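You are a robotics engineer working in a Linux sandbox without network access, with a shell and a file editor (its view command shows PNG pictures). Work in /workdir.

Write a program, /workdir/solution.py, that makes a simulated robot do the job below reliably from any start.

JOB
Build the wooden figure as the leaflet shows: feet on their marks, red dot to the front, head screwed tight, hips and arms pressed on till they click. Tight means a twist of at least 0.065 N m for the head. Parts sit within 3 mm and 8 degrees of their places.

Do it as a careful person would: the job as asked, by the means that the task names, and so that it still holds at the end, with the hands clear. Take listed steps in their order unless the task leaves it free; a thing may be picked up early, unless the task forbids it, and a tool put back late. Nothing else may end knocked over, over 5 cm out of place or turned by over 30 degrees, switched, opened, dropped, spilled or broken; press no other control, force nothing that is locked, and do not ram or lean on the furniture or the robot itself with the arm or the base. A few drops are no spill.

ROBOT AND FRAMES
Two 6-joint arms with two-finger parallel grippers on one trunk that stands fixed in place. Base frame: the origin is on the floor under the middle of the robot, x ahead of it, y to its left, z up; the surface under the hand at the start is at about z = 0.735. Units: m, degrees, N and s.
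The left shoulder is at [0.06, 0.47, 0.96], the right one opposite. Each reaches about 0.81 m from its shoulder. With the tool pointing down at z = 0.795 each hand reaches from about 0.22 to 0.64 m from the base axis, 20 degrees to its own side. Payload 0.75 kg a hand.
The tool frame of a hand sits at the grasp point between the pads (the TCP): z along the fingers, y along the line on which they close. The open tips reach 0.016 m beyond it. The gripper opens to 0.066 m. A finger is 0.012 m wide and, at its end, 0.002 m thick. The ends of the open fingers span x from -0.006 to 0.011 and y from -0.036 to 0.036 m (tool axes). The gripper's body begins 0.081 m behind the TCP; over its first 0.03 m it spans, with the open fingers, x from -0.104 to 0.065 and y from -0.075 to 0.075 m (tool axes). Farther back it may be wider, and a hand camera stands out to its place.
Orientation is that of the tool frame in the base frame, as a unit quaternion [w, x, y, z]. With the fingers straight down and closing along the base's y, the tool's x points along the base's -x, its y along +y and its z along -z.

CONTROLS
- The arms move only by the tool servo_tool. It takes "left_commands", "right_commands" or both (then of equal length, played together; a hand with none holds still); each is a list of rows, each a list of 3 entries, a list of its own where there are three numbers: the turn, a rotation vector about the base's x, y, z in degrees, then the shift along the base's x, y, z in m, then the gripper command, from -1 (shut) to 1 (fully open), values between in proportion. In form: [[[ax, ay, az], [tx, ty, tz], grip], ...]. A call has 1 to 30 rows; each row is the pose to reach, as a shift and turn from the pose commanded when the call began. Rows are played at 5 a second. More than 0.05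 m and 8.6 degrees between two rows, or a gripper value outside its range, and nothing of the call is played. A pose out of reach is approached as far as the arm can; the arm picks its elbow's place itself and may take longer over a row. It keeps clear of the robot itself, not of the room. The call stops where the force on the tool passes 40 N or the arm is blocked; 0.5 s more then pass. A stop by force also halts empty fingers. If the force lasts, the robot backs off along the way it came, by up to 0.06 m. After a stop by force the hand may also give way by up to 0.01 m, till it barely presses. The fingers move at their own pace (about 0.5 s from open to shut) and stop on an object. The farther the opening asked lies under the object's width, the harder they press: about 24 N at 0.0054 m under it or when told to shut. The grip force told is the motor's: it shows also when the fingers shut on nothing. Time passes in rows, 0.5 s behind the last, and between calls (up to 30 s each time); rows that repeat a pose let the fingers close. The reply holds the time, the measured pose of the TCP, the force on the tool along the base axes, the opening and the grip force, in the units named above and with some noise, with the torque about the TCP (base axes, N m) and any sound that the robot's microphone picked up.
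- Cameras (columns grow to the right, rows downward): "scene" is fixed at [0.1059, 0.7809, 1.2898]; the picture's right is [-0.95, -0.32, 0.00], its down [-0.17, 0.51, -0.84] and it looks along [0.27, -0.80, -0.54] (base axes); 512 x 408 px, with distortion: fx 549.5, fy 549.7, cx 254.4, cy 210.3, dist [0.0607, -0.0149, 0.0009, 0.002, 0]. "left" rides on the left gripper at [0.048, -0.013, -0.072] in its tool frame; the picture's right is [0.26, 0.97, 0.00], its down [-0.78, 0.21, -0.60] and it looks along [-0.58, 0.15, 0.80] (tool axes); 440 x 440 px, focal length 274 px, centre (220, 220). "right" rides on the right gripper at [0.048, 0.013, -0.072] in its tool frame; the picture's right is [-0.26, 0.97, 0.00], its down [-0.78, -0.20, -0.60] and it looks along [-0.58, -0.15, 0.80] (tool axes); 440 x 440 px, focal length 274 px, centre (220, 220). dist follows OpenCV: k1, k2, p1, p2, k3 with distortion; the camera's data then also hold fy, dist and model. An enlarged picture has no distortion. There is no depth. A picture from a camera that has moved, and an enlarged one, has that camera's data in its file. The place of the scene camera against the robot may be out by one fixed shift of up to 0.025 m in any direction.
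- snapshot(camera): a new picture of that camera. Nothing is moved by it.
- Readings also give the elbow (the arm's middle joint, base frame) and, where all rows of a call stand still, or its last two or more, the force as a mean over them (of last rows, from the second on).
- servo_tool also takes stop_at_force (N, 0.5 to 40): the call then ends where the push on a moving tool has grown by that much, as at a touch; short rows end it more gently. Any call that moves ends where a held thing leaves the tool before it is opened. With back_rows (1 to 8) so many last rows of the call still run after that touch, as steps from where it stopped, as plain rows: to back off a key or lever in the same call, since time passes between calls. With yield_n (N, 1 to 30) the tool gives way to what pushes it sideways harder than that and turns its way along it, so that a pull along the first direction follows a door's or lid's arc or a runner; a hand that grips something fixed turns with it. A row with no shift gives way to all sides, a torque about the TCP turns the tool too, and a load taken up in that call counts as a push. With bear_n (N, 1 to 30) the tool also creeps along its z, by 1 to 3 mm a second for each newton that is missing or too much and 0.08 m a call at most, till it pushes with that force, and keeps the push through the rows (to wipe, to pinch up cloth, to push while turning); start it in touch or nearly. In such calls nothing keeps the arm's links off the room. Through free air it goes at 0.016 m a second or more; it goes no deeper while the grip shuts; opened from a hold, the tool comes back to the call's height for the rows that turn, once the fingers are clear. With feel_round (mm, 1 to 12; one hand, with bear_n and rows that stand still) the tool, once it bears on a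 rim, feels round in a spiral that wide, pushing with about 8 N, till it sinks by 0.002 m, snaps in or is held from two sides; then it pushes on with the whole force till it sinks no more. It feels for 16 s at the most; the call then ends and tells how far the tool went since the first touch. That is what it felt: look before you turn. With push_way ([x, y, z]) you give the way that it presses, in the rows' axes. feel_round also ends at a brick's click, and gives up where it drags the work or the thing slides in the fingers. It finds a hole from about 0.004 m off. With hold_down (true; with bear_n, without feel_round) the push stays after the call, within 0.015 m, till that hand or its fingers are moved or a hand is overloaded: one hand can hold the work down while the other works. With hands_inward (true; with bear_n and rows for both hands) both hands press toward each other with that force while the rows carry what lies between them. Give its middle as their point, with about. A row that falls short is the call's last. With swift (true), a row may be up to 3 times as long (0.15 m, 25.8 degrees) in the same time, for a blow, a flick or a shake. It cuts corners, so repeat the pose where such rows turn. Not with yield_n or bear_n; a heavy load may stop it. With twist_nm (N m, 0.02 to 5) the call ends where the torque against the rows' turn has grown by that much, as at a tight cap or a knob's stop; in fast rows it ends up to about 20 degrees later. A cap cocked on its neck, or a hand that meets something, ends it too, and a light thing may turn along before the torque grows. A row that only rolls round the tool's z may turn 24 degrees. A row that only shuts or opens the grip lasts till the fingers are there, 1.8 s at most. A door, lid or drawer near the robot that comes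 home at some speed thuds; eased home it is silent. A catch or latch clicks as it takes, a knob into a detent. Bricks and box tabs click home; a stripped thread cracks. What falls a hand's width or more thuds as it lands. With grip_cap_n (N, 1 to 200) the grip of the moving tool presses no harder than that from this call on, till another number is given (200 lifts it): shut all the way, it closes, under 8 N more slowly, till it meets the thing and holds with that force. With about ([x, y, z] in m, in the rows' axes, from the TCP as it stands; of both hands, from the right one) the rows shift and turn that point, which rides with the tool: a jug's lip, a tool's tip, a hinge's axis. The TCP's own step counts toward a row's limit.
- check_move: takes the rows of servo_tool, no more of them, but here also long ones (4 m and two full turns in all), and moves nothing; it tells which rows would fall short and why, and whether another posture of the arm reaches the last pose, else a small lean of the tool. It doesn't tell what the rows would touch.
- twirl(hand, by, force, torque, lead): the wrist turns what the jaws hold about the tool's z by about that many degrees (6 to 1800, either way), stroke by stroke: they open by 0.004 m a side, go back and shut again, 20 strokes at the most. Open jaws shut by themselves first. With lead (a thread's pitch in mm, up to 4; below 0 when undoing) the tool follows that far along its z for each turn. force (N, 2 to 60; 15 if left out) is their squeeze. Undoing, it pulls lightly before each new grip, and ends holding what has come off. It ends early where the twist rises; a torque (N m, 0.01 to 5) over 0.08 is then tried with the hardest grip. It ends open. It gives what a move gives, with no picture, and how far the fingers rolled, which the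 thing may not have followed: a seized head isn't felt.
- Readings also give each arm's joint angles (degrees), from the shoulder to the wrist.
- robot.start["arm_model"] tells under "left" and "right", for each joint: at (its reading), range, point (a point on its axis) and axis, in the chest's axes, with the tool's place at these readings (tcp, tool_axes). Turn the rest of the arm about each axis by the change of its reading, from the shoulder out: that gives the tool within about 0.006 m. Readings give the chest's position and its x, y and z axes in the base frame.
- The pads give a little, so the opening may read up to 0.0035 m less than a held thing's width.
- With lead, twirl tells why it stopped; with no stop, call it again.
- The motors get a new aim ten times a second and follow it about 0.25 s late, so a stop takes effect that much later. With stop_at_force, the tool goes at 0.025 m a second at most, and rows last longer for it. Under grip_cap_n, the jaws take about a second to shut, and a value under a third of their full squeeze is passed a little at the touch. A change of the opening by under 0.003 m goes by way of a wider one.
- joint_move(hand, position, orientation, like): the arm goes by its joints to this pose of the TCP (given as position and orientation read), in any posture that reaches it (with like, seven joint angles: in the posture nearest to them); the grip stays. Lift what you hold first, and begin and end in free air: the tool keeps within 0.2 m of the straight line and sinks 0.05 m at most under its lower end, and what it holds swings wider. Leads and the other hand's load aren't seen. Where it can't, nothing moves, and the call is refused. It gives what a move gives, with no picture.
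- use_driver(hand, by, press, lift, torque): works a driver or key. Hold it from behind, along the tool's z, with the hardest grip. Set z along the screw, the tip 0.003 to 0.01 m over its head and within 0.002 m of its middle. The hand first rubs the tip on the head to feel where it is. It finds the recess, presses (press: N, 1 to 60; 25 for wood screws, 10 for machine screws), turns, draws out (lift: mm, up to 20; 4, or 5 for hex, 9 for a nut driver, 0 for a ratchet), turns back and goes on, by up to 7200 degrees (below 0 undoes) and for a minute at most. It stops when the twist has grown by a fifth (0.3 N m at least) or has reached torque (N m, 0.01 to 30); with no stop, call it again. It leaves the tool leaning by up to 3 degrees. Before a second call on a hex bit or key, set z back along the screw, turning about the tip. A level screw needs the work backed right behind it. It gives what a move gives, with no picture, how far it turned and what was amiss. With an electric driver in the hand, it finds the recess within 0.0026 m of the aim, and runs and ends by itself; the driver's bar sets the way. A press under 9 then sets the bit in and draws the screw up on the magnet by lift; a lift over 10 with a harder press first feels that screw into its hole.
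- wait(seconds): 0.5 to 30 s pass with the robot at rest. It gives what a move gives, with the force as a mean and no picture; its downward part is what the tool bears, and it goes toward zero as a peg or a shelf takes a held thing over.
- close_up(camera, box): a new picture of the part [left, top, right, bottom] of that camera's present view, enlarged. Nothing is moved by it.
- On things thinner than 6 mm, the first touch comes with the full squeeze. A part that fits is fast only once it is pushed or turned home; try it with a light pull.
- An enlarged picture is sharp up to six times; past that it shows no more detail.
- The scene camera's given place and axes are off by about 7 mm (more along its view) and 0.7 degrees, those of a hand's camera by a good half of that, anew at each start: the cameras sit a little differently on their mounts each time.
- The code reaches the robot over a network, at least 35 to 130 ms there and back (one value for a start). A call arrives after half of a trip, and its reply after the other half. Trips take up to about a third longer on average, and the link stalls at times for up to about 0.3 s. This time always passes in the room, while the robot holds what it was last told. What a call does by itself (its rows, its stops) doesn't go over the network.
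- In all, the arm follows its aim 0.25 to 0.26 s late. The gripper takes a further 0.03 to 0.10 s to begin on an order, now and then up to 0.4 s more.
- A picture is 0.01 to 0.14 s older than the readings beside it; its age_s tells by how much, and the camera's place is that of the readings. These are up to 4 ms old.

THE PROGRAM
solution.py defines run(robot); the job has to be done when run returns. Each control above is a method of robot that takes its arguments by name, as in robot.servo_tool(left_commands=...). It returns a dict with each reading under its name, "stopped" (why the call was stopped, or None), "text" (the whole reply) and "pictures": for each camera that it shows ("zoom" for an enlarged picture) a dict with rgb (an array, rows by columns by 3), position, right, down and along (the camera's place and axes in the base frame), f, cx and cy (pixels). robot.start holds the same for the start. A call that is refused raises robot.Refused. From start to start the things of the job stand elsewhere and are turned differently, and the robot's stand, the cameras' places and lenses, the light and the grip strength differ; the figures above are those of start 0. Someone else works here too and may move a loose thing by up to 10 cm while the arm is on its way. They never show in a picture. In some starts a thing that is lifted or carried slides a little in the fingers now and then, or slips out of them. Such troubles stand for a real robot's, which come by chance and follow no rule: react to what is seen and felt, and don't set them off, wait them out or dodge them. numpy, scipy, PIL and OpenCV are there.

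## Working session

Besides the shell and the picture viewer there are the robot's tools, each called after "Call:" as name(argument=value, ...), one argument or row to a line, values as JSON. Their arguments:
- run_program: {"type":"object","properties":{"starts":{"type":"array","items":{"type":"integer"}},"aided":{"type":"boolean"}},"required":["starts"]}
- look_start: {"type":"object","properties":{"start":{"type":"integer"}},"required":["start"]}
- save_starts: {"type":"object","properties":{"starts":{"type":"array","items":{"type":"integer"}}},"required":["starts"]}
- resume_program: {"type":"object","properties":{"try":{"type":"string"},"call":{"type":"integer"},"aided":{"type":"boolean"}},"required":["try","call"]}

Start 0 reads:
time_s: 0.0
left_position: [0.3728, 0.2924, 1.075]
left_orientation: [-0.007, 0.001, 1.0, 0.004]
left_contact_force: [-1.1, 0.3, -0.1]
left_moment: [0.0, -0.03, 0.0]
left_grip_width: 0.0659
left_gripper_force: 0.0
left_joint angles: [29.6, 0.7, 0.0, 86.3, 0.0, 93.9, 29.4]
left_elbow: [0.115, 0.4389, 1.259]
right_position: [0.3498, -0.0428, 1.0031]
right_orientation: [-0.005, -0.002, 1.0, -0.007]
right_contact_force: [1.1, 0.5, 0.1]
right_moment: [0.0, 0.03, -0.04]
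right_grip_width: 0.0659
right_gripper_force: 0.0
right_joint angles: [55.8, 35.2, 0.0, 48.7, 0.0, 97.1, 55.6]
right_elbow: [0.184, -0.287, 1.1711]
chest position: [0.0, -0.0001, 0.9599]
chest axes: [[1.0, -0.0002, 0.0], [0.0002, 1.0, 0.0], [0.0, 0.0, 1.0]]
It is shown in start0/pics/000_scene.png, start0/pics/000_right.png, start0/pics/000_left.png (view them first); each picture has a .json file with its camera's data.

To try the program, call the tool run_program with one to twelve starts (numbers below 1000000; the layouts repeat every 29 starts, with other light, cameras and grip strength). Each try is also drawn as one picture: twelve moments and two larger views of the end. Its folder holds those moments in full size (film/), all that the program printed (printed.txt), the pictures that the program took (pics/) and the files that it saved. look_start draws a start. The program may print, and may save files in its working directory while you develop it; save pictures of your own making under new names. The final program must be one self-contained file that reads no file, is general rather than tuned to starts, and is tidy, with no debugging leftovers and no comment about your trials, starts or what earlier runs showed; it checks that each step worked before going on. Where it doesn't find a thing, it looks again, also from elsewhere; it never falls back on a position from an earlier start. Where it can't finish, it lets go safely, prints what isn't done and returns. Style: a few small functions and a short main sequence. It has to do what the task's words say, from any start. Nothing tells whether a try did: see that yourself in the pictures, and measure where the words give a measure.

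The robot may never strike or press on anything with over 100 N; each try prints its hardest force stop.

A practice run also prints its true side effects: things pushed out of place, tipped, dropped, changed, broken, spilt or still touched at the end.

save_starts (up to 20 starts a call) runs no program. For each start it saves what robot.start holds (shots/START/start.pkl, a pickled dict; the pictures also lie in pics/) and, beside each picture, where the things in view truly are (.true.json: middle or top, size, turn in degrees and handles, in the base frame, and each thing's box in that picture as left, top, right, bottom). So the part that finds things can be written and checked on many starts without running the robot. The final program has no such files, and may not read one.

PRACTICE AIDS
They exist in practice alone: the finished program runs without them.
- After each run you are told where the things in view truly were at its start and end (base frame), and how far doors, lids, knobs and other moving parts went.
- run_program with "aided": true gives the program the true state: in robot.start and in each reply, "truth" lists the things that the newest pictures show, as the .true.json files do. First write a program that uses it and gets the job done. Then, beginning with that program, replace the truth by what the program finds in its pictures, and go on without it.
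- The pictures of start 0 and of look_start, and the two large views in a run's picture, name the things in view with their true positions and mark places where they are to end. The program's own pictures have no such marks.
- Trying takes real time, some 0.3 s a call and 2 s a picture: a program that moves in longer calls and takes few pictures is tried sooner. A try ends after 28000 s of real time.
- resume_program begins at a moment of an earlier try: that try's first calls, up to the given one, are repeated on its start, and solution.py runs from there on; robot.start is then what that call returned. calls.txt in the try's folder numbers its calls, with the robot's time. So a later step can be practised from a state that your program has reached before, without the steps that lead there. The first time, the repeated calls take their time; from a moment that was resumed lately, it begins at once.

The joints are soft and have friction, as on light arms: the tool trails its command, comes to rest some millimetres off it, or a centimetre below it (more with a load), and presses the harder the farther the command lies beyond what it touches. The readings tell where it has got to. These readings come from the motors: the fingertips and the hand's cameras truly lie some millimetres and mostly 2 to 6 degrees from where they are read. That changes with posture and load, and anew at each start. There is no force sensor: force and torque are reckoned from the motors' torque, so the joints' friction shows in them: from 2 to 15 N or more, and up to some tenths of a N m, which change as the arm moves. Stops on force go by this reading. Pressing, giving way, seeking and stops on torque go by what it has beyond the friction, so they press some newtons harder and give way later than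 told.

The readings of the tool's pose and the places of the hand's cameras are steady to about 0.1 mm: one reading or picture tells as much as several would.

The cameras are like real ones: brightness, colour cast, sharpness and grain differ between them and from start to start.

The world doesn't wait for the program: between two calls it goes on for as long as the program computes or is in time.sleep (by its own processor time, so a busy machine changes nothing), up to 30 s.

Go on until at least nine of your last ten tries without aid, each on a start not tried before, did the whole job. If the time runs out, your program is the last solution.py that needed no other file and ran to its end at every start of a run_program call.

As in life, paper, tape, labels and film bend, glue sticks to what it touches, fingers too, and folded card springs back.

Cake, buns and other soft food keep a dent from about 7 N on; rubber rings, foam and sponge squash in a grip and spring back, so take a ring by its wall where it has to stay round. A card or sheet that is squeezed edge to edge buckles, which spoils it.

```bash
cd /workdir; ls -laR . | head -50; nproc; free -g; python3 -c "import cv2, scipy, numpy; print(cv2.__version__, scipy.__version__, numpy.__version__)"; for f in start0/pics/*.json; do echo $f; cat $f; echo; done
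```

```text
.:
total 16
drwxr-xr-x  4 agent agent 4096 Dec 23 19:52 .
drwxr-xr-x 22 root  root  4096 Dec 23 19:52 ..
drwxr-xr-x  2 agent agent 4096 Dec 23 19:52 pics
drwxr-xr-x  3 agent agent 4096 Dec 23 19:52 start0

./pics:
total 8
drwxr-xr-x 2 agent agent 4096 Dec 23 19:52 .
drwxr-xr-x 4 agent agent 4096 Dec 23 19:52 ..

./start0:
total 12
drwxr-xr-x 3 agent agent 4096 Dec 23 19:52 .
drwxr-xr-x 4 agent agent 4096 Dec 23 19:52 ..
drwxr-xr-x 2 agent agent 4096 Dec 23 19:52 pics

./start0/pics:
total 852
drwxr-xr-x 2 agent agent   4096 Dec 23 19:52 .
drwxr-xr-x 3 agent agent   4096 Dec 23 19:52 ..
-rw-r--r-- 1 agent agent    195 Jan  1  1970 000_left.json
-rw-r--r-- 1 agent agent 323183 Jan  1  1970 000_left.png
-rw-r--r-- 1 agent agent    200 Jan  1  1970 000_right.json
-rw-r--r-- 1 agent agent 221079 Jan  1  1970 000_right.png
-rw-r--r-- 1 agent agent    275 Jan  1  1970 000_scene.json
-rw-r--r-- 1 agent agent 306234 Jan  1  1970 000_scene.png
2
               total        used        free      shared  buff/cache   available
Mem:               3           0           3           0           0           3
Swap:              0           0           0
4.12.0 1.16.1 2.3.5
start0/pics/000_left.json
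{"position": [0.3262, 0.2788, 1.148], "right": [-0.2529, 0.9674, 0.0107], "down": [0.7847, 0.1987, 0.5873], "along": [0.566, 0.157, -0.8093], "f": 273.9, "cx": 220.0, "cy": 220.0, "age_s": 0.047}
start0/pics/000_right.json
{"position": [0.3024, -0.0291, 1.076], "right": [0.2526, 0.9674, -0.0178], "down": [0.7824, -0.1934, 0.5919], "along": [0.5692, -0.1634, -0.8058], "f": 273.9, "cx": 220.0, "cy": 220.0, "age_s": 0.037}
start0/pics/000_scene.json
{"position": [0.1059, 0.7809, 1.2898], "right": [-0.9468, -0.3217, 0.0], "down": [-0.1742, 0.5127, -0.8407], "along": [0.2705, -0.796, -0.5414], "f": 549.5, "cx": 254.4, "cy": 210.3, "fy": 549.7, "dist": [0.0607, -0.0149, 0.0009, 0.002, 0], "model": "radial", "age_s": 0.037}
```

View /workdir/start0/pics/000_scene.png

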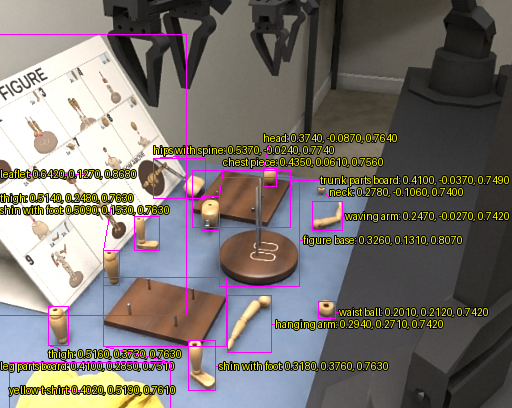

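View /workdir/start0/pics/000_right.png

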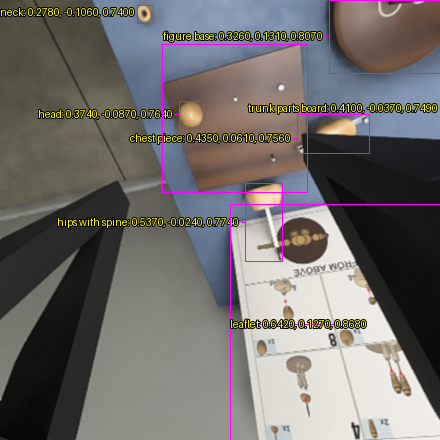

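View /workdir/start0/pics/000_left.png

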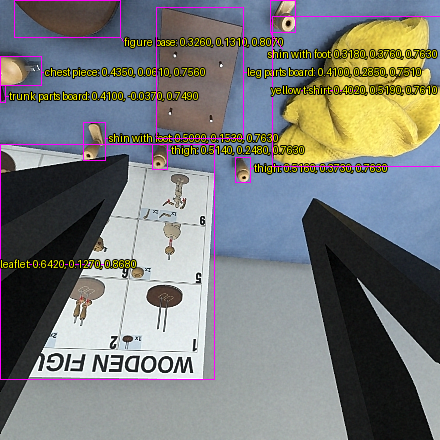

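Call:
save_starts(
  starts=[0,1,2,3,4,5,6,7,8,9,10,11,12,13,14],
)

```text
shots/0: start.pkl, pics/000_scene.true.json, pics/000_right.true.json, pics/000_left.true.json
shots/1: start.pkl, pics/000_scene.true.json, pics/000_right.true.json, pics/000_left.true.json
shots/2: start.pkl, pics/000_scene.true.json, pics/000_right.true.json, pics/000_left.true.json
shots/3: start.pkl, pics/000_scene.true.json, pics/000_right.true.json, pics/000_left.true.json
shots/4: start.pkl, pics/000_scene.true.json, pics/000_right.true.json, pics/000_left.true.json
shots/5: start.pkl, pics/000_scene.true.json, pics/000_right.true.json, pics/000_left.true.json
shots/6: start.pkl, pics/000_scene.true.json, pics/000_right.true.json, pics/000_left.true.json
shots/7: start.pkl, pics/000_scene.true.json, pics/000_right.true.json, pics/000_left.true.json
shots/8: start.pkl, pics/000_scene.true.json, pics/000_right.true.json, pics/000_left.true.json
shots/9: start.pkl, pics/000_scene.true.json, pics/000_right.true.json, pics/000_left.true.json
shots/10: start.pkl, pics/000_scene.true.json, pics/000_right.true.json, pics/000_left.true.json
shots/11: start.pkl, pics/000_scene.true.json, pics/000_right.true.json, pics/000_left.true.json
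shots/12: start.pkl, pics/000_scene.true.json, pics/000_right.true.json, pics/000_left.true.json
shots/13: start.pkl, pics/000_scene.true.json, pics/000_right.true.json, pics/000_left.true.json
shots/14: start.pkl, pics/000_scene.true.json, pics/000_right.true.json, pics/000_left.true.json
```

Call:
look_start(
  start=1,
)

```text
time_s: 0.0
left_position: [0.3654, 0.2021, 1.0437]
left_orientation: [-0.006, 0.002, 1.0, 0.004]
left_contact_force: [-0.1, 0.0, 0.9]
left_moment: [-0.03, 0.02, -0.02]
left_grip_width: 0.066
left_gripper_force: 0.0
left_joint angles: [41.2, 9.7, 0.0, 80.8, 0.1, 90.4, 41.0]
left_elbow: [0.1421, 0.3981, 1.246]
right_position: [0.3208, -0.1456, 1.0333]
right_orientation: [-0.004, -0.002, 1.0, -0.006]
right_contact_force: [0.4, 0.2, -0.8]
right_moment: [0.01, -0.04, -0.01]
right_grip_width: 0.066
right_gripper_force: 0.1
right_joint angles: [51.2, 11.8, 0.0, 79.8, 0.0, 89.3, 51.0]
right_elbow: [0.1351, -0.3769, 1.2418]
chest position: [-0.0002, 0.0, 0.96]
chest axes: [[1.0, -0.0002, 0.0], [0.0002, 1.0, 0.0], [0.0, 0.0, 1.0]]
pictures: runs/002_start1/pics/000_scene.png, runs/002_start1/pics/000_right.png, runs/002_start1/pics/000_left.png
```

```bash
cd /workdir; ls shots/0 shots/0/pics; cat shots/0/pics/000_scene.true.json; python3 -c "
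import pickle
d=pickle.load(open('shots/0/start.pkl','rb'))
for k,v in d.items():
    if k=='pictures':
        for c,p in v.items(): print(c,{a:(b if a!='rgb' else b.shape) for a,b in p.items()})
    else: print(k,':',v)
"
```

```text
shots/0:
pics
start.pkl

shots/0/pics:
000_left.json
000_left.png
000_left.true.json
000_right.json
000_right.png
000_right.true.json
000_scene.json
000_scene.png
000_scene.true.json
{"time_s": 0.0, "things": [{"name": "figure base", "centre": [0.326, 0.131, 0.807], "size": [0.124, 0.124, 0.144], "yaw": -83.0, "tilt": 0, "foot_top_z": [0.735, 0.879], "box": [219, 177, 299, 286]}, {"name": "shin with foot", "centre": [0.509, 0.153, 0.763], "size": [0.017, 0.035, 0.056], "yaw": -77.0, "tilt": 0, "foot_top_z": [0.735, 0.791], "box": [134, 216, 159, 250]}, {"name": "thigh", "centre": [0.514, 0.248, 0.763], "size": [0.021, 0.021, 0.056], "yaw": -67.0, "tilt": 0, "foot_top_z": [0.735, 0.791], "box": [103, 250, 119, 285]}, {"name": "shin with foot", "centre": [0.318, 0.376, 0.763], "size": [0.017, 0.035, 0.056], "yaw": -110.0, "tilt": 0, "foot_top_z": [0.735, 0.791], "box": [188, 340, 215, 390]}, {"name": "thigh", "centre": [0.516, 0.373, 0.763], "size": [0.021, 0.021, 0.056], "yaw": -170.0, "tilt": 0, "foot_top_z": [0.735, 0.791], "box": [48, 306, 68, 345]}, {"name": "waist ball", "centre": [0.201, 0.212, 0.742], "size": [0.024, 0.024, 0.014], "yaw": 123.0, "tilt": 0, "foot_top_z": [0.735, 0.749], "box": [318, 301, 335, 318]}, {"name": "chest piece", "centre": [0.435, 0.061, 0.756], "size": [0.079, 0.029, 0.042], "yaw": 104.0, "tilt": 0, "foot_top_z": [0.735, 0.777], "box": [201, 196, 219, 230]}, {"name": "neck", "centre": [0.278, -0.106, 0.74], "size": [0.014, 0.014, 0.011], "yaw": 76.0, "tilt": 0, "foot_top_z": [0.735, 0.746], "box": [317, 187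, 325, 195]}, {"name": "hips with spine", "centre": [0.537, -0.024, 0.774], "size": [0.048, 0.028, 0.103], "yaw": 94.0, "tilt": 58, "foot_top_z": [0.735, 0.813], "box": [153, 158, 205, 198]}, {"name": "head", "centre": [0.374, -0.087, 0.764], "size": [0.026, 0.026, 0.034], "yaw": -90.0, "tilt": 0, "foot_top_z": [0.747, 0.781], "box": [263, 168, 276, 186]}, {"name": "hanging arm", "centre": [0.294, 0.271, 0.742], "size": [0.041, 0.017, 0.104], "yaw": -175.0, "tilt": 90, "foot_top_z": [0.731, 0.754], "box": [227, 295, 271, 352]}, {"name": "waving arm", "centre": [0.247, -0.027, 0.742], "size": [0.087, 0.017, 0.058], "yaw": -138.0, "tilt": 89, "foot_top_z": [0.73, 0.754], "box": [312, 201, 342, 230]}, {"name": "trunk parts board", "centre": [0.41, -0.037, 0.749], "size": [0.15, 0.14, 0.028], "yaw": -90.0, "tilt": 0, "foot_top_z": [0.735, 0.763], "box": [192, 170, 290, 227]}, {"name": "leg parts board", "centre": [0.41, 0.285, 0.751], "size": [0.095, 0.14, 0.032], "yaw": -90.0, "tilt": 0, "foot_top_z": [0.735, 0.767], "box": [103, 277, 226, 346]}, {"name": "leaflet", "centre": [0.642, 0.127, 0.868], "size": [0.42, 0.193, 0.265], "yaw": -90.0, "tilt": 0, "foot_top_z": [0.735, 1.0], "box": [-11, 34, 186, 315]}, {"name": "yellow t-shirt", "centre": [0.402, 0.519, 0.761], "corners": [[0.501, 0.428, 0.742], [0.436, 0.628, 0.743], [0.291, 0.554, 0.74], [0.34, 0.44, 0.766]], "top_z": 0.808, "own_corners": [[0.42, 0.511, 0.736], [0.386, 0.57, 0.736], [0.364, 0.606, 0.74], [0.469, 0.446, 0.736]], "lies_open": 0.24, "neck": [0.402, 0.634, 0.736], "box": [9, 362, 170, 423]}]}stopped : None
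text : time_s: 0.0
left_position: [0.3728, 0.2924, 1.075]
left_orientation: [-0.007, 0.001, 1.0, 0.004]
left_contact_force: [-1.1, 0.3, -0.1]
left_moment: [0.0, -0.03, 0.0]
left_grip_width: 0.0659
left_gripper_force: 0.0
left_joint angles: [29.6, 0.7, 0.0, 86.3, 0.0, 93.9, 29.4]
left_elbow: [0.115, 0.4389, 1.259]
right_position: [0.3498, -0.0428, 1.0031]
right_orientation: [-0.005, -0.002, 1.0, -0.007]
right_contact_force: [1.1, 0.5, 0.1]
right_moment: [0.0, 0.03, -0.04]
right_grip_width: 0.0659
right_gripper_force: 0.0
right_joint angles: [55.8, 35.2, 0.0, 48.7, 0.0, 97.1, 55.6]
right_elbow: [0.184, -0.287, 1.1711]
chest position: [0.0, -0.0001, 0.9599]
chest axes: [[1.0, -0.0002, 0.0], [0.0002, 1.0, 0.0], [0.0, 0.0, 1.0]]
time_s : 0.0
left_position : [0.3728, 0.2924, 1.075]
left_orientation : [-0.007, 0.001, 1.0, 0.004]
left_contact_force : [-1.1, 0.3, -0.1]
left_moment : [0.0, -0.03, 0.0]
left_grip_width : 0.0659
left_gripper_force : 0.0
left_joint angles : [29.6, 0.7, 0.0, 86.3, 0.0, 93.9, 29.4]
left_elbow : [0.115, 0.4389, 1.259]
right_position : [0.3498, -0.0428, 1.0031]
right_orientation : [-0.005, -0.002, 1.0, -0.007]
right_contact_force : [1.1, 0.5, 0.1]
right_moment : [0.0, 0.03, -0.04]
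right_grip_width : 0.0659
right_gripper_force : 0.0
right_joint angles : [55.8, 35.2, 0.0, 48.7, 0.0, 97.1, 55.6]
right_elbow : [0.184, -0.287, 1.1711]
chest position : [0.0, -0.0001, 0.9599]
chest axes : [[1.0, -0.0002, 0.0], [0.0002, 1.0, 0.0], [0.0, 0.0, 1.0]]
scene {'position': array([0.1059, 0.7809, 1.2898]), 'right': array([-0.9468, -0.3217,  0.    ]), 'down': array([-0.1742,  0.5127, -0.8407]), 'along': array([ 0.2705, -0.796 , -0.5414]), 'f': 549.5, 'cx': 254.4, 'cy': 210.3, 'fy': 549.7, 'dist': array([ 0.0607, -0.0149,  0.0009,  0.002 ,  0.    ]), 'model': 'radial', 'age_s': 0.037, 'rgb': (408, 512, 3)}
right {'position': array([ 0.3024, -0.0291,  1.076 ]), 'right': array([ 0.2526,  0.9674, -0.0178]), 'down': array([ 0.7824, -0.1934,  0.5919]), 'along': array([ 0.5692, -0.1634, -0.8058]), 'f': 273.9, 'cx': 220.0, 'cy': 220.0, 'age_s': 0.037, 'rgb': (440, 440, 3)}
left {'position': array([0.3262, 0.2788, 1.148 ]), 'right': array([-0.2529,  0.9674,  0.0107]), 'down': array([0.7847, 0.1987, 0.5873]), 'along': array([ 0.566 ,  0.157 , -0.8093]), 'f': 273.9, 'cx': 220.0, 'cy': 220.0, 'age_s': 0.047, 'rgb': (440, 440, 3)}
arm_model : {'left': {'at': [29.56, 0.74, 0.0, 86.31, 0.01, 93.92, 29.38], 'range': [[-175.0, 175.0], [-104.0, 70.0], [0.0, 0.0], [2.0, 178.0], [-175.0, 175.0], [-105.0, 126.0], [-175.0, 175.0]], 'point': [[0.06, 0.47, -0.048], [0.06, 0.47, 0.0], [0.06, 0.47, 0.0], [0.1151, 0.4387, 0.2992], [0.2889, 0.3402, 0.3095], [0.3758, 0.2909, 0.3146], [0.3742, 0.2918, 0.2099]], 'axis': [[0.0, 0.0, -1.0], [0.4934, 0.8698, 0.0], [0.0, 0.0, 0.0], [0.4934, 0.8698, 0.0], [-0.8687, 0.4927, -0.0515], [0.4934, 0.8698, -0.0002], [0.0148, -0.0082, 0.9999]], 'slides': [False, False, False, False, False, False, False], 'tcp': [0.3729, 0.2925, 0.1149], 'tool_axes': [[-0.9999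, 0.0023, 0.014], [0.0024, 1.0, 0.0082], [-0.014, 0.0082, -0.9999]]}, 'right': {'at': [55.82, 35.21, 0.0, 48.69, 0.03, 97.14, 55.56], 'range': [[-175.0, 175.0], [-104.0, 70.0], [0.0, 0.0], [2.0, 178.0], [-175.0, 175.0], [-105.0, 126.0], [-175.0, 175.0]], 'point': [[0.06, -0.47, -0.0481], [0.06, -0.47, 0.0], [0.06, -0.47, 0.0], [0.1845, -0.2867, 0.2108], [0.2962, -0.1221, 0.232], [0.3521, -0.0399, 0.2427], [0.351, -0.0414, 0.138]], 'axis': [[0.0, 0.0, 1.0], [-0.8273, 0.5618, 0.0], [0.0, 0.0, 0.0], [-0.8273, 0.5618, 0.0], [0.5586, 0.8226, 0.1063], [-0.8273, 0.5617, 0.0006], [-0.0106, -0.0147, -0.9998]], 'slides': [False, False, False, False, False, False, False], 'tcp': [0.35, -0.0428, 0.043], 'tool_axes': [[-0.9999, -0.0037, 0.0099], [-0.0039, 0.9999, -0.0146], [-0.0099, -0.0147, -0.9998]]}}
```

View /workdir/runs/002_start1/pics/000_scene.png

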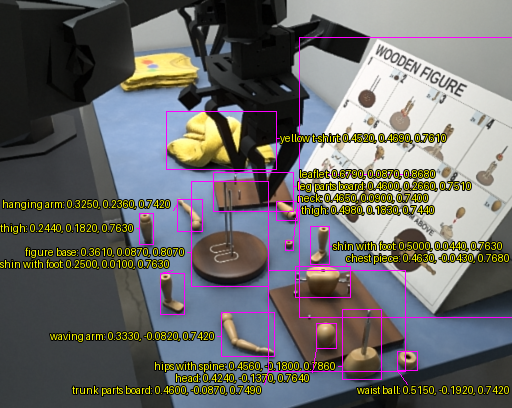

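Call:
save_starts(
  starts=[15,16,17,18,19,20,21,22,23,24,25,26,27,28],
)

```text
shots/15: start.pkl, pics/000_scene.true.json, pics/000_right.true.json, pics/000_left.true.json
shots/16: start.pkl, pics/000_scene.true.json, pics/000_right.true.json, pics/000_left.true.json
shots/17: start.pkl, pics/000_scene.true.json, pics/000_right.true.json, pics/000_left.true.json
shots/18: start.pkl, pics/000_scene.true.json, pics/000_right.true.json, pics/000_left.true.json
shots/19: start.pkl, pics/000_scene.true.json, pics/000_right.true.json, pics/000_left.true.json
shots/20: start.pkl, pics/000_scene.true.json, pics/000_right.true.json, pics/000_left.true.json
shots/21: start.pkl, pics/000_scene.true.json, pics/000_right.true.json, pics/000_left.true.json
shots/22: start.pkl, pics/000_scene.true.json, pics/000_right.true.json, pics/000_left.true.json
shots/23: start.pkl, pics/000_scene.true.json, pics/000_right.true.json, pics/000_left.true.json
shots/24: start.pkl, pics/000_scene.true.json, pics/000_right.true.json, pics/000_left.true.json
shots/25: start.pkl, pics/000_scene.true.json, pics/000_right.true.json, pics/000_left.true.json
shots/26: start.pkl, pics/000_scene.true.json, pics/000_right.true.json, pics/000_left.true.json
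shots/27: start.pkl, pics/000_scene.true.json, pics/000_right.true.json, pics/000_left.true.json
shots/28: start.pkl, pics/000_scene.true.json, pics/000_right.true.json, pics/000_left.true.json
```

```bash
cd /workdir; mkdir -p tmp; cat > tools_truth.py <<'E'
import json,glob,pickle,numpy as np
def truth(s):
    out={}
    for c in ('scene','left','right'):
        for t in json.load(open(f'shots/{s}/pics/000_{c}.true.json'))['things']:
            out[(t['name'],tuple(t['centre']))]=t
    return list(out.values())
if __name__=='__main__':
  for s in range(29):
    d=pickle.load(open(f'shots/{s}/start.pkl','rb'))
    print('==',s,'scene',d['pictures']['scene']['position'], 'L',d['left_position'],'R',d['right_position'])
    for t in sorted(truth(s),key=lambda t:t['name']):
        print('   %-18s'%t['name'],t['centre'],'yaw',t.get('yaw'),'tilt',t.get('tilt'),t.get('foot_top_z'))
E
python3 tools_truth.py | head -230
python3 - <<'E'
from PIL import Image
for k in range(0,29,6):
    im=Image.new('RGB',(512*3,408*2))
    for i,s in enumerate(range(k,min(k+6,29))):
        im.paste(Image.open(f'/workdir/shots/{s}/pics/000_scene.png'),((i%3)*512,(i//3)*408))
    im.save(f'/workdir/tmp/sc{k}.png')
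E
```

```text
== 0 scene [0.1059 0.7809 1.2898] L [0.3728, 0.2924, 1.075] R [0.3498, -0.0428, 1.0031]
   chest piece        [0.435, 0.061, 0.756] yaw 104.0 tilt 0 [0.735, 0.777]
   figure base        [0.326, 0.131, 0.807] yaw -83.0 tilt 0 [0.735, 0.879]
   hanging arm        [0.294, 0.271, 0.742] yaw -175.0 tilt 90 [0.731, 0.754]
   head               [0.374, -0.087, 0.764] yaw -90.0 tilt 0 [0.747, 0.781]
   hips with spine    [0.537, -0.024, 0.774] yaw 94.0 tilt 58 [0.735, 0.813]
   leaflet            [0.642, 0.127, 0.868] yaw -90.0 tilt 0 [0.735, 1.0]
   leg parts board    [0.41, 0.285, 0.751] yaw -90.0 tilt 0 [0.735, 0.767]
   neck               [0.278, -0.106, 0.74] yaw 76.0 tilt 0 [0.735, 0.746]
   shin with foot     [0.509, 0.153, 0.763] yaw -77.0 tilt 0 [0.735, 0.791]
   shin with foot     [0.318, 0.376, 0.763] yaw -110.0 tilt 0 [0.735, 0.791]
   thigh              [0.514, 0.248, 0.763] yaw -67.0 tilt 0 [0.735, 0.791]
   thigh              [0.516, 0.373, 0.763] yaw -170.0 tilt 0 [0.735, 0.791]
   trunk parts board  [0.41, -0.037, 0.749] yaw -90.0 tilt 0 [0.735, 0.763]
   waist ball         [0.201, 0.212, 0.742] yaw 123.0 tilt 0 [0.735, 0.749]
   waving arm         [0.247, -0.027, 0.742] yaw -138.0 tilt 89 [0.73, 0.754]
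   yellow t-shirt     [0.402, 0.519, 0.761] yaw None tilt None None
== 1 scene [ 0.1758 -0.5909  1.3095] L [0.3654, 0.2021, 1.0437] R [0.3208, -0.1456, 1.0333]
   chest piece        [0.463, -0.043, 0.768] yaw 157.0 tilt 0 [0.747, 0.789]
   figure base        [0.361, 0.087, 0.807] yaw -90.0 tilt 0 [0.735, 0.879]
   hanging arm        [0.325, 0.236, 0.742] yaw -158.0 tilt 90 [0.731, 0.754]
   head               [0.424, -0.137, 0.764] yaw -90.0 tilt 0 [0.747, 0.781]
   hips with spine    [0.456, -0.18, 0.786] yaw 180.0 tilt 0 [0.735, 0.838]
   leaflet            [0.679, 0.087, 0.868] yaw -86.0 tilt 0 [0.735, 1.0]
   leg parts board    [0.46, 0.266, 0.751] yaw -99.0 tilt 0 [0.735, 0.767]
   neck               [0.465, 0.09, 0.74] yaw -36.0 tilt 0 [0.735, 0.746]
   shin with foot     [0.25, 0.01, 0.763] yaw 39.0 tilt 0 [0.735, 0.791]
   shin with foot     [0.5, 0.044, 0.763] yaw -58.0 tilt 0 [0.735, 0.791]
   thigh              [0.498, 0.183, 0.744] yaw -170.0 tilt 84 [0.728, 0.761]
   thigh              [0.244, 0.182, 0.763] yaw 180.0 tilt 0 [0.735, 0.791]
   trunk parts board  [0.46, -0.087, 0.749] yaw -90.0 tilt 0 [0.735, 0.763]
   waist ball         [0.515, -0.192, 0.742] yaw 179.0 tilt 0 [0.735, 0.749]
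   waving arm         [0.333, -0.082, 0.742] yaw -96.0 tilt 89 [0.73, 0.754]
   yellow t-shirt     [0.452, 0.469, 0.761] yaw None tilt None None
== 2 scene [-0.078  -0.4281  1.3495] L [0.3312, 0.1232, 1.022] R [0.36, -0.2111, 1.0082]
   chest piece        [0.329, -0.172, 0.756] yaw 11.0 tilt 0 [0.735, 0.777]
   figure base        [0.422, 0.091, 0.807] yaw -88.0 tilt 0 [0.735, 0.879]
   hanging arm        [0.293, 0.25, 0.742] yaw -159.0 tilt 90 [0.731, 0.754]
   head               [0.438, -0.148, 0.764] yaw -28.0 tilt 0 [0.747, 0.781]
   hips with spine    [0.514, -0.023, 0.798] yaw 9.0 tilt 0 [0.747, 0.85]
   leaflet            [0.673, 0.032, 0.868] yaw -90.0 tilt 0 [0.735, 1.0]
   leg parts board    [0.449, 0.232, 0.751] yaw -81.0 tilt 0 [0.735, 0.767]
   neck               [0.323, 0.157, 0.74] yaw 47.0 tilt 0 [0.735, 0.746]
   shin with foot     [0.443, 0.265, 0.775] yaw -104.0 tilt 0 [0.747, 0.803]
   shin with foot     [0.53, 0.047, 0.763] yaw 118.0 tilt 0 [0.735, 0.791]
   thigh              [0.52, 0.129, 0.763] yaw -163.0 tilt 0 [0.735, 0.791]
   thigh              [0.452, 0.34, 0.763] yaw -113.0 tilt 0 [0.735, 0.791]
   trunk parts board  [0.475, -0.082, 0.749] yaw -93.0 tilt 0 [0.735, 0.763]
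   waist ball         [0.24, -0.083, 0.742] yaw -110.0 tilt 0 [0.735, 0.749]
   waving arm         [0.324, -0.081, 0.742] yaw -113.0 tilt 89 [0.73, 0.754]
== 3 scene [-0.6955 -1.1538  2.0986] L [0.4129, 0.2997, 1.068] R [0.334, -0.1137, 1.0162]
   chest piece        [0.47, -0.104, 0.768] yaw -19.0 tilt 0 [0.747, 0.789]
   figure base        [0.34, 0.122, 0.807] yaw -89.0 tilt 0 [0.735, 0.879]
   hanging arm        [0.263, 0.311, 0.742] yaw -157.0 tilt 90 [0.731, 0.754]
   head               [0.4, -0.103, 0.764] yaw -86.0 tilt 0 [0.747, 0.781]
   hips with spine    [0.456, 0.121, 0.786] yaw -88.0 tilt 0 [0.735, 0.838]
   leaflet            [0.642, 0.109, 0.868] yaw -90.0 tilt 0 [0.735, 1.0]
   leg parts board    [0.406, 0.298, 0.751] yaw -80.0 tilt 0 [0.735, 0.767]
   shin with foot     [0.346, 0.269, 0.775] yaw -68.0 tilt 0 [0.747, 0.803]
   shin with foot     [0.42, 0.196, 0.743] yaw -79.0 tilt 88 [0.734, 0.753]
   thigh              [0.486, 0.194, 0.763] yaw 43.0 tilt 0 [0.735, 0.791]
   thigh              [0.235, 0.144, 0.763] yaw -87.0 tilt 0 [0.735, 0.791]
   trunk parts board  [0.433, -0.051, 0.749] yaw -86.0 tilt 0 [0.735, 0.763]
   waist ball         [0.528, 0.01, 0.742] yaw 128.0 tilt 180 [0.735, 0.749]
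   waving arm         [0.258, -0.045, 0.742] yaw -121.0 tilt 89 [0.73, 0.754]
   yellow t-shirt     [0.402, 0.519, 0.761] yaw None tilt None None
== 4 scene [0.2093 0.2071 1.6831] L [0.3777, 0.245, 0.9869] R [0.2687, -0.105, 1.0624]
   chest piece        [0.337, 0.051, 0.756] yaw 81.0 tilt 0 [0.735, 0.777]
   figure base        [0.501, 0.085, 0.807] yaw 88.0 tilt 0 [0.735, 0.879]
   hanging arm        [0.308, 0.27, 0.742] yaw -173.0 tilt 90 [0.731, 0.754]
   head               [0.419, -0.127, 0.764] yaw -170.0 tilt 0 [0.747, 0.781]
   hips with spine    [0.511, -0.124, 0.798] yaw -87.0 tilt 0 [0.747, 0.85]
   leaflet            [0.689, 0.047, 0.868] yaw -89.0 tilt 0 [0.735, 1.0]
   leg parts board    [0.45, 0.231, 0.751] yaw -88.0 tilt 0 [0.735, 0.767]
   neck               [0.347, -0.161, 0.74] yaw -40.0 tilt 0 [0.735, 0.746]
   shin with foot     [0.569, 0.266, 0.743] yaw 9.0 tilt 88 [0.734, 0.753]
   shin with foot     [0.292, 0.138, 0.763] yaw 152.0 tilt 0 [0.735, 0.791]
   thigh              [0.509, 0.337, 0.763] yaw -115.0 tilt 0 [0.735, 0.791]
   thigh              [0.402, 0.047, 0.763] yaw 162.0 tilt 0 [0.735, 0.791]
   trunk parts board  [0.469, -0.084, 0.749] yaw -87.0 tilt 0 [0.735, 0.763]
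   waist ball         [0.4, 0.129, 0.742] yaw -10.0 tilt 0 [0.735, 0.749]
   waving arm         [0.323, -0.078, 0.742] yaw -132.0 tilt 89 [0.73, 0.754]
   yellow t-shirt     [0.452, 0.469, 0.761] yaw None tilt None None
== 5 scene [-0.1618 -0.3821  1.2995] L [0.379, 0.364, 0.9792] R [0.2831, -0.054, 1.0731]
   chest piece        [0.517, 0.029, 0.748] yaw -90.0 tilt 81 [0.731, 0.765]
   figure base        [0.328, 0.137, 0.807] yaw -87.0 tilt 0 [0.735, 0.879]
   hanging arm        [0.27, 0.279, 0.742] yaw -164.0 tilt 90 [0.731, 0.754]
   head               [0.374, -0.087, 0.764] yaw -90.0 tilt 0 [0.747, 0.781]
   hips with spine    [0.512, -0.084, 0.791] yaw -4.0 tilt 17 [0.735, 0.848]
   leaflet            [0.643, 0.095, 0.868] yaw -89.0 tilt 0 [0.735, 1.0]
   leg parts board    [0.41, 0.285, 0.751] yaw -90.0 tilt 0 [0.735, 0.767]
   neck               [0.451, -0.139, 0.74] yaw -98.0 tilt 0 [0.735, 0.746]
   shin with foot     [0.53, 0.336, 0.763] yaw -84.0 tilt 0 [0.735, 0.791]
   shin with foot     [0.284, 0.373, 0.763] yaw -139.0 tilt 0 [0.735, 0.791]
   thigh              [0.422, 0.366, 0.763] yaw -146.0 tilt 0 [0.735, 0.791]
   thigh              [0.211, 0.162, 0.763] yaw 65.0 tilt 0 [0.735, 0.791]
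   trunk parts board  [0.41, -0.037, 0.749] yaw -90.0 tilt 0 [0.735, 0.763]
   waist ball         [0.496, 0.126, 0.742] yaw -118.0 tilt 0 [0.735, 0.749]
   waving arm         [0.275, -0.066, 0.742] yaw -139.0 tilt 89 [0.73, 0.754]
   yellow t-shirt     [0.402, 0.519, 0.761] yaw None tilt None None
== 6 scene [0.1515 0.7323 1.1267] L [0.3765, 0.2372, 1.0224] R [0.3322, -0.1178, 0.995]
   chest piece        [0.527, 0.108, 0.756] yaw -162.0 tilt 0 [0.735, 0.777]
   figure base        [0.385, 0.085, 0.807] yaw -90.0 tilt 0 [0.735, 0.879]
   hanging arm        [0.319, 0.24, 0.742] yaw 175.0 tilt 90 [0.731, 0.754]
   head               [0.369, -0.155, 0.752] yaw 9.0 tilt 0 [0.735, 0.769]
   hips with spine    [0.304, -0.17, 0.786] yaw 166.0 tilt 0 [0.735, 0.838]
   leaflet            [0.689, 0.045, 0.868] yaw -90.0 tilt 0 [0.735, 1.0]
   leg parts board    [0.46, 0.261, 0.751] yaw -87.0 tilt 0 [0.735, 0.767]
   neck               [0.569, -0.066, 0.74] yaw -91.0 tilt 0 [0.735, 0.746]
   shin with foot     [0.266, 0.081, 0.763] yaw 19.0 tilt 0 [0.735, 0.791]
   shin with foot     [0.406, 0.163, 0.754] yaw -2.0 tilt 87 [0.735, 0.772]
   thigh              [0.513, 0.043, 0.763] yaw -20.0 tilt 0 [0.735, 0.791]
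   thigh              [0.242, 0.144, 0.763] yaw -151.0 tilt 0 [0.735, 0.791]
   trunk parts board  [0.468, -0.088, 0.749] yaw -93.0 tilt 0 [0.735, 0.763]
   waist ball         [0.48, -0.135, 0.754] yaw -100.0 tilt 0 [0.747, 0.761]
   waving arm         [0.323, -0.077, 0.742] yaw -140.0 tilt 89 [0.73, 0.754]
   yellow t-shirt     [0.452, 0.469, 0.761] yaw None tilt None None
== 7 scene [-0.143  -0.3526  1.4223] L [0.365, 0.2026, 1.0211] R [0.3427, -0.0824, 1.0052]
   chest piece        [0.269, 0.039, 0.756] yaw 40.0 tilt 0 [0.735, 0.777]
   figure base        [0.413, 0.067, 0.807] yaw -88.0 tilt 0 [0.735, 0.879]
   hanging arm        [0.286, 0.198, 0.742] yaw -169.0 tilt 90 [0.731, 0.754]
   head               [0.43, -0.141, 0.764] yaw -119.0 tilt 0 [0.747, 0.781]
   hips with spine    [0.319, -0.173, 0.786] yaw -16.0 tilt 0 [0.735, 0.838]
   leaflet            [0.683, 0.075, 0.868] yaw -91.0 tilt 0 [0.735, 1.0]
   leg parts board    [0.455, 0.252, 0.751] yaw -89.0 tilt 0 [0.735, 0.767]
   neck               [0.47, -0.098, 0.752] yaw -173.0 tilt 0 [0.747, 0.758]
   shin with foot     [0.447, 0.272, 0.775] yaw -54.0 tilt 0 [0.747, 0.803]
   shin with foot     [0.516, 0.195, 0.763] yaw 84.0 tilt 0 [0.735, 0.791]
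   thigh              [0.253, 0.106, 0.763] yaw -35.0 tilt 0 [0.735, 0.791]
   thigh              [0.322, 0.318, 0.763] yaw 147.0 tilt 0 [0.735, 0.791]
   trunk parts board  [0.474, -0.091, 0.749] yaw -86.0 tilt 0 [0.735, 0.763]
   waist ball         [0.492, -0.177, 0.742] yaw -46.0 tilt 0 [0.735, 0.749]
   waving arm         [0.311, -0.078, 0.742] yaw -135.0 tilt 89 [0.73, 0.754]
   yellow t-shirt     [0.452, 0.469, 0.761] yaw None tilt None None
== 8 scene [0.1573 0.5815 1.4203] L [0.3287, 0.1293, 1.0332] R [0.3372, -0.1017, 1.0427]
   chest piece        [0.524, -0.109, 0.768] yaw 26.0 tilt 0 [0.747, 0.789]
   figure base        [0.393, 0.034, 0.807] yaw -84.0 tilt 0 [0.735, 0.879]
   hanging arm        [0.281, 0.186, 0.742] yaw -160.0 tilt 90 [0.731, 0.754]
   head               [0.419, -0.175, 0.764] yaw 31.0 tilt 0 [0.747, 0.781]
   hips with spine    [0.552, -0.179, 0.786] yaw 104.0 tilt 0 [0.735, 0.838]
   leaflet            [0.689, -0.005, 0.868] yaw -90.0 tilt 0 [0.735, 1.0]
   leg parts board    [0.461, 0.233, 0.751] yaw -79.0 tilt 0 [0.735, 0.767]
   neck               [0.419, -0.097, 0.752] yaw -92.0 tilt 0 [0.747, 0.758]
   shin with foot     [0.482, 0.264, 0.775] yaw -9.0 tilt 0 [0.747, 0.803]
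   shin with foot     [0.528, 0.302, 0.763] yaw 95.0 tilt 0 [0.735, 0.791]
   thigh              [0.496, -0.005, 0.763] yaw -69.0 tilt 0 [0.735, 0.791]
   thigh              [0.279, -0.001, 0.763] yaw -137.0 tilt 0 [0.735, 0.791]
   trunk parts board  [0.46, -0.137, 0.749] yaw -90.0 tilt 0 [0.735, 0.763]
   waist ball         [0.287, 0.052, 0.742] yaw 153.0 tilt 0 [0.735, 0.749]
   waving arm         [0.313, -0.143, 0.742] yaw -157.0 tilt 89 [0.73, 0.754]
   yellow t-shirt     [0.452, 0.419, 0.761] yaw None tilt None None
== 9 scene [ 0.147  -0.0961  1.6509] L [0.3358, 0.1066, 0.9881] R [0.3677, -0.1968, 1.0011]
   chest piece        [0.543, -0.102, 0.756] yaw -80.0 tilt 0 [0.735, 0.777]
   figure base        [0.404, 0.033, 0.807] yaw -171.0 tilt 0 [0.735, 0.879]
   hanging arm        [0.295, 0.201, 0.742] yaw -162.0 tilt 90 [0.731, 0.754]
   head               [0.424, -0.187, 0.764] yaw -90.0 tilt 0 [0.747, 0.781]
   hips with spine    [0.331, -0.233, 0.786] yaw 51.0 tilt 0 [0.735, 0.838]
   leaflet            [0.692, -0.016, 0.868] yaw -89.0 tilt 0 [0.735, 1.0]
   leg parts board    [0.46, 0.185, 0.751] yaw -90.0 tilt 0 [0.735, 0.767]
   neck               [0.536, -0.037, 0.74] yaw 25.0 tilt 0 [0.735, 0.746]
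   shin with foot     [0.244, 0.032, 0.763] yaw 158.0 tilt 0 [0.735, 0.791]
   shin with foot     [0.531, 0.059, 0.763] yaw -52.0 tilt 0 [0.735, 0.791]
   thigh              [0.589, 0.259, 0.763] yaw -2.0 tilt 0 [0.735, 0.791]
   thigh              [0.4, 0.257, 0.763] yaw 78.0 tilt 0 [0.735, 0.791]
   trunk parts board  [0.46, -0.137, 0.749] yaw -90.0 tilt 0 [0.735, 0.763]
   waist ball         [0.488, -0.175, 0.754] yaw -38.0 tilt 0 [0.747, 0.761]
   waving arm         [0.317, -0.136, 0.742] yaw -130.0 tilt 89 [0.73, 0.754]
   yellow t-shirt     [0.452, 0.419, 0.761] yaw None tilt None None
== 10 scene [-0.0192  0.1562  1.6106] L [0.3807, 0.2913, 1.0515] R [0.2866, -0.0279, 0.9506]
   chest piece        [0.453, 0.136, 0.756] yaw -12.0 tilt 0 [0.735, 0.777]
   figure base        [0.276, 0.129, 0.807] yaw -177.0 tilt 0 [0.735, 0.879]
   hanging arm        [0.25, 0.284, 0.742] yaw -122.0 tilt 90 [0.731, 0.754]
   head               [0.382, -0.061, 0.764] yaw -25.0 tilt 0 [0.747, 0.781]
   hips with spine    [0.455, -0.109, 0.798] yaw -150.0 tilt 0 [0.747, 0.85]
   leaflet            [0.639, 0.095, 0.868] yaw -90.0 tilt 0 [0.735, 1.0]
   leg parts board    [0.395, 0.287, 0.751] yaw -90.0 tilt 0 [0.735, 0.767]
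   neck               [0.382, 0.059, 0.74] yaw 143.0 tilt 0 [0.735, 0.746]
   shin with foot     [0.509, 0.275, 0.763] yaw 85.0 tilt 0 [0.735, 0.791]
   shin with foot     [0.4, 0.241, 0.775] yaw -11.0 tilt 0 [0.747, 0.803]
   thigh              [0.477, 0.314, 0.763] yaw 134.0 tilt 0 [0.735, 0.791]
   thigh              [0.324, 0.364, 0.763] yaw 83.0 tilt 0 [0.735, 0.791]
   trunk parts board  [0.41, -0.037, 0.749] yaw -90.0 tilt 0 [0.735, 0.763]
   waist ball         [0.397, -0.138, 0.742] yaw 82.0 tilt 0 [0.735, 0.749]
   waving arm         [0.259, -0.009, 0.742] yaw -151.0 tilt 89 [0.73, 0.754]
   yellow t-shirt     [0.402, 0.519, 0.761] yaw None tilt None None
== 11 scene [-0.0046 -0.5131  1.7934] L [0.3138, 0.1628, 1.0722] R [0.2741, -0.0892, 1.0552]
   chest piece        [0.46, -0.041, 0.748] yaw -1.0 tilt 81 [0.731, 0.765]
   figure base        [0.385, 0.035, 0.807] yaw -90.0 tilt 0 [0.735, 0.879]
   hanging arm        [0.327, 0.175, 0.742] yaw -167.0 tilt 90 [0.731, 0.754]
   head               [0.424, -0.187, 0.764] yaw -90.0 tilt 0 [0.747, 0.781]
   hips with spine    [0.553, -0.112, 0.786] yaw -86.0 tilt 0 [0.735, 0.838]
   leg parts board    [0.46, 0.185, 0.751] yaw -90.0 tilt 0 [0.735, 0.767]
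   neck               [0.474, -0.205, 0.752] yaw -70.0 tilt 0 [0.747, 0.758]
   shin with foot     [0.554, 0.01, 0.763] yaw -82.0 tilt 0 [0.735, 0.791]
   shin with foot     [0.564, 0.25, 0.763] yaw -60.0 tilt 0 [0.735, 0.791]
   thigh              [0.381, 0.279, 0.763] yaw 159.0 tilt 0 [0.735, 0.791]
   thigh              [0.541, -0.031, 0.763] yaw -131.0 tilt 0 [0.735, 0.791]
   trunk parts board  [0.46, -0.137, 0.749] yaw -90.0 tilt 0 [0.735, 0.763]
   waist ball         [0.274, 0.042, 0.742] yaw 60.0 tilt 0 [0.735, 0.749]
   waving arm         [0.317, -0.096, 0.742] yaw -113.0 tilt 89 [0.73, 0.754]
   yellow t-shirt     [0.452, 0.419, 0.761] yaw None tilt None None
== 12 scene [0.2056 0.6565 1.4675] L [0.3707, 0.1911, 1.0048] R [0.328, -0.1295, 1.0424]
   chest piece        [0.566, -0.021, 0.748] yaw -66.0 tilt 81 [0.731, 0.765]
   figure base        [0.372, 0.081, 0.807] yaw -93.0 tilt 0 [0.735, 0.879]
   hanging arm        [0.297, 0.214, 0.742] yaw -180.0 tilt 90 [0.731, 0.754]
   head               [0.448, -0.156, 0.764] yaw -86.0 tilt 0 [0.747, 0.781]
   hips with spine    [0.638, -0.139, 0.744] yaw -77.0 tilt 98 [0.723, 0.764]
   leaflet            [0.696, 0.116, 0.868] yaw -90.0 tilt 0 [0.735, 1.0]
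   leg parts board    [0.46, 0.235, 0.751] yaw -90.0 tilt 0 [0.735, 0.767]
   neck               [0.51, 0.055, 0.74] yaw -21.0 tilt 0 [0.735, 0.746]
   shin with foot     [0.27, 0.042, 0.763] yaw 24.0 tilt 0 [0.735, 0.791]
   shin with foot     [0.509, 0.111, 0.763] yaw 29.0 tilt 0 [0.735, 0.791]
   thigh              [0.512, 0.317, 0.763] yaw 93.0 tilt 0 [0.735, 0.791]
   thigh              [0.421, 0.315, 0.763] yaw -44.0 tilt 0 [0.735, 0.791]
   trunk parts board  [0.48, -0.103, 0.749] yaw -86.0 tilt 0 [0.735, 0.763]
   waist ball         [0.344, -0.166, 0.742] yaw 34.0 tilt 0 [0.735, 0.749]
   waving arm         [0.331, -0.064, 0.742] yaw -120.0 tilt 89 [0.73, 0.754]
   yellow t-shirt     [0.452, 0.469, 0.761] yaw None tilt None None
== 13 scene [0.2586 0.6475 1.3965] L [0.36, 0.2117, 1.0139] R [0.3388, -0.0953, 1.0168]
   chest piece        [0.412, 0.073, 0.756] yaw 137.0 tilt 0 [0.735, 0.777]
   figure base        [0.542, 0.074, 0.807] yaw 174.0 tilt 0 [0.735, 0.879]
   hanging arm        [0.436, 0.216, 0.742] yaw -173.0 tilt 90 [0.731, 0.754]
   head               [0.529, -0.149, 0.764] yaw -94.0 tilt 0 [0.747, 0.781]
   hips with spine    [0.6, -0.054, 0.798] yaw 27.0 tilt 0 [0.747, 0.85]
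   leg parts board    [0.56, 0.235, 0.751] yaw -90.0 tilt 0 [0.735, 0.767]
   neck               [0.376, -0.13, 0.74] yaw 126.0 tilt 0 [0.735, 0.746]
   shin with foot     [0.494, 0.222, 0.775] yaw -27.0 tilt 0 [0.747, 0.803]
   shin with foot     [0.357, 0.153, 0.763] yaw 176.0 tilt 0 [0.735, 0.791]
   thigh              [0.349, 0.199, 0.763] yaw 72.0 tilt 0 [0.735, 0.791]
   thigh              [0.538, 0.196, 0.775] yaw -42.0 tilt 0 [0.747, 0.803]Traceback (most recent call last):
  File "/workdir/tools_truth.py", line 13, in <module>
    print('   %-18s'%t['name'],t['centre'],'yaw',t.get('yaw'),'tilt',t.get('tilt'),t.get('foot_top_z'))
    ~~~~~^^^^^^^^^^^^^^^^^^^^^^^^^^^^^^^^^^^^^^^^^^^^^^^^^^^^^^^^^^^^^^^^^^^^^^^^^^^^^^^^^^^^^^^^^^^^^^
BrokenPipeError: [Errno 32] Broken pipe
```

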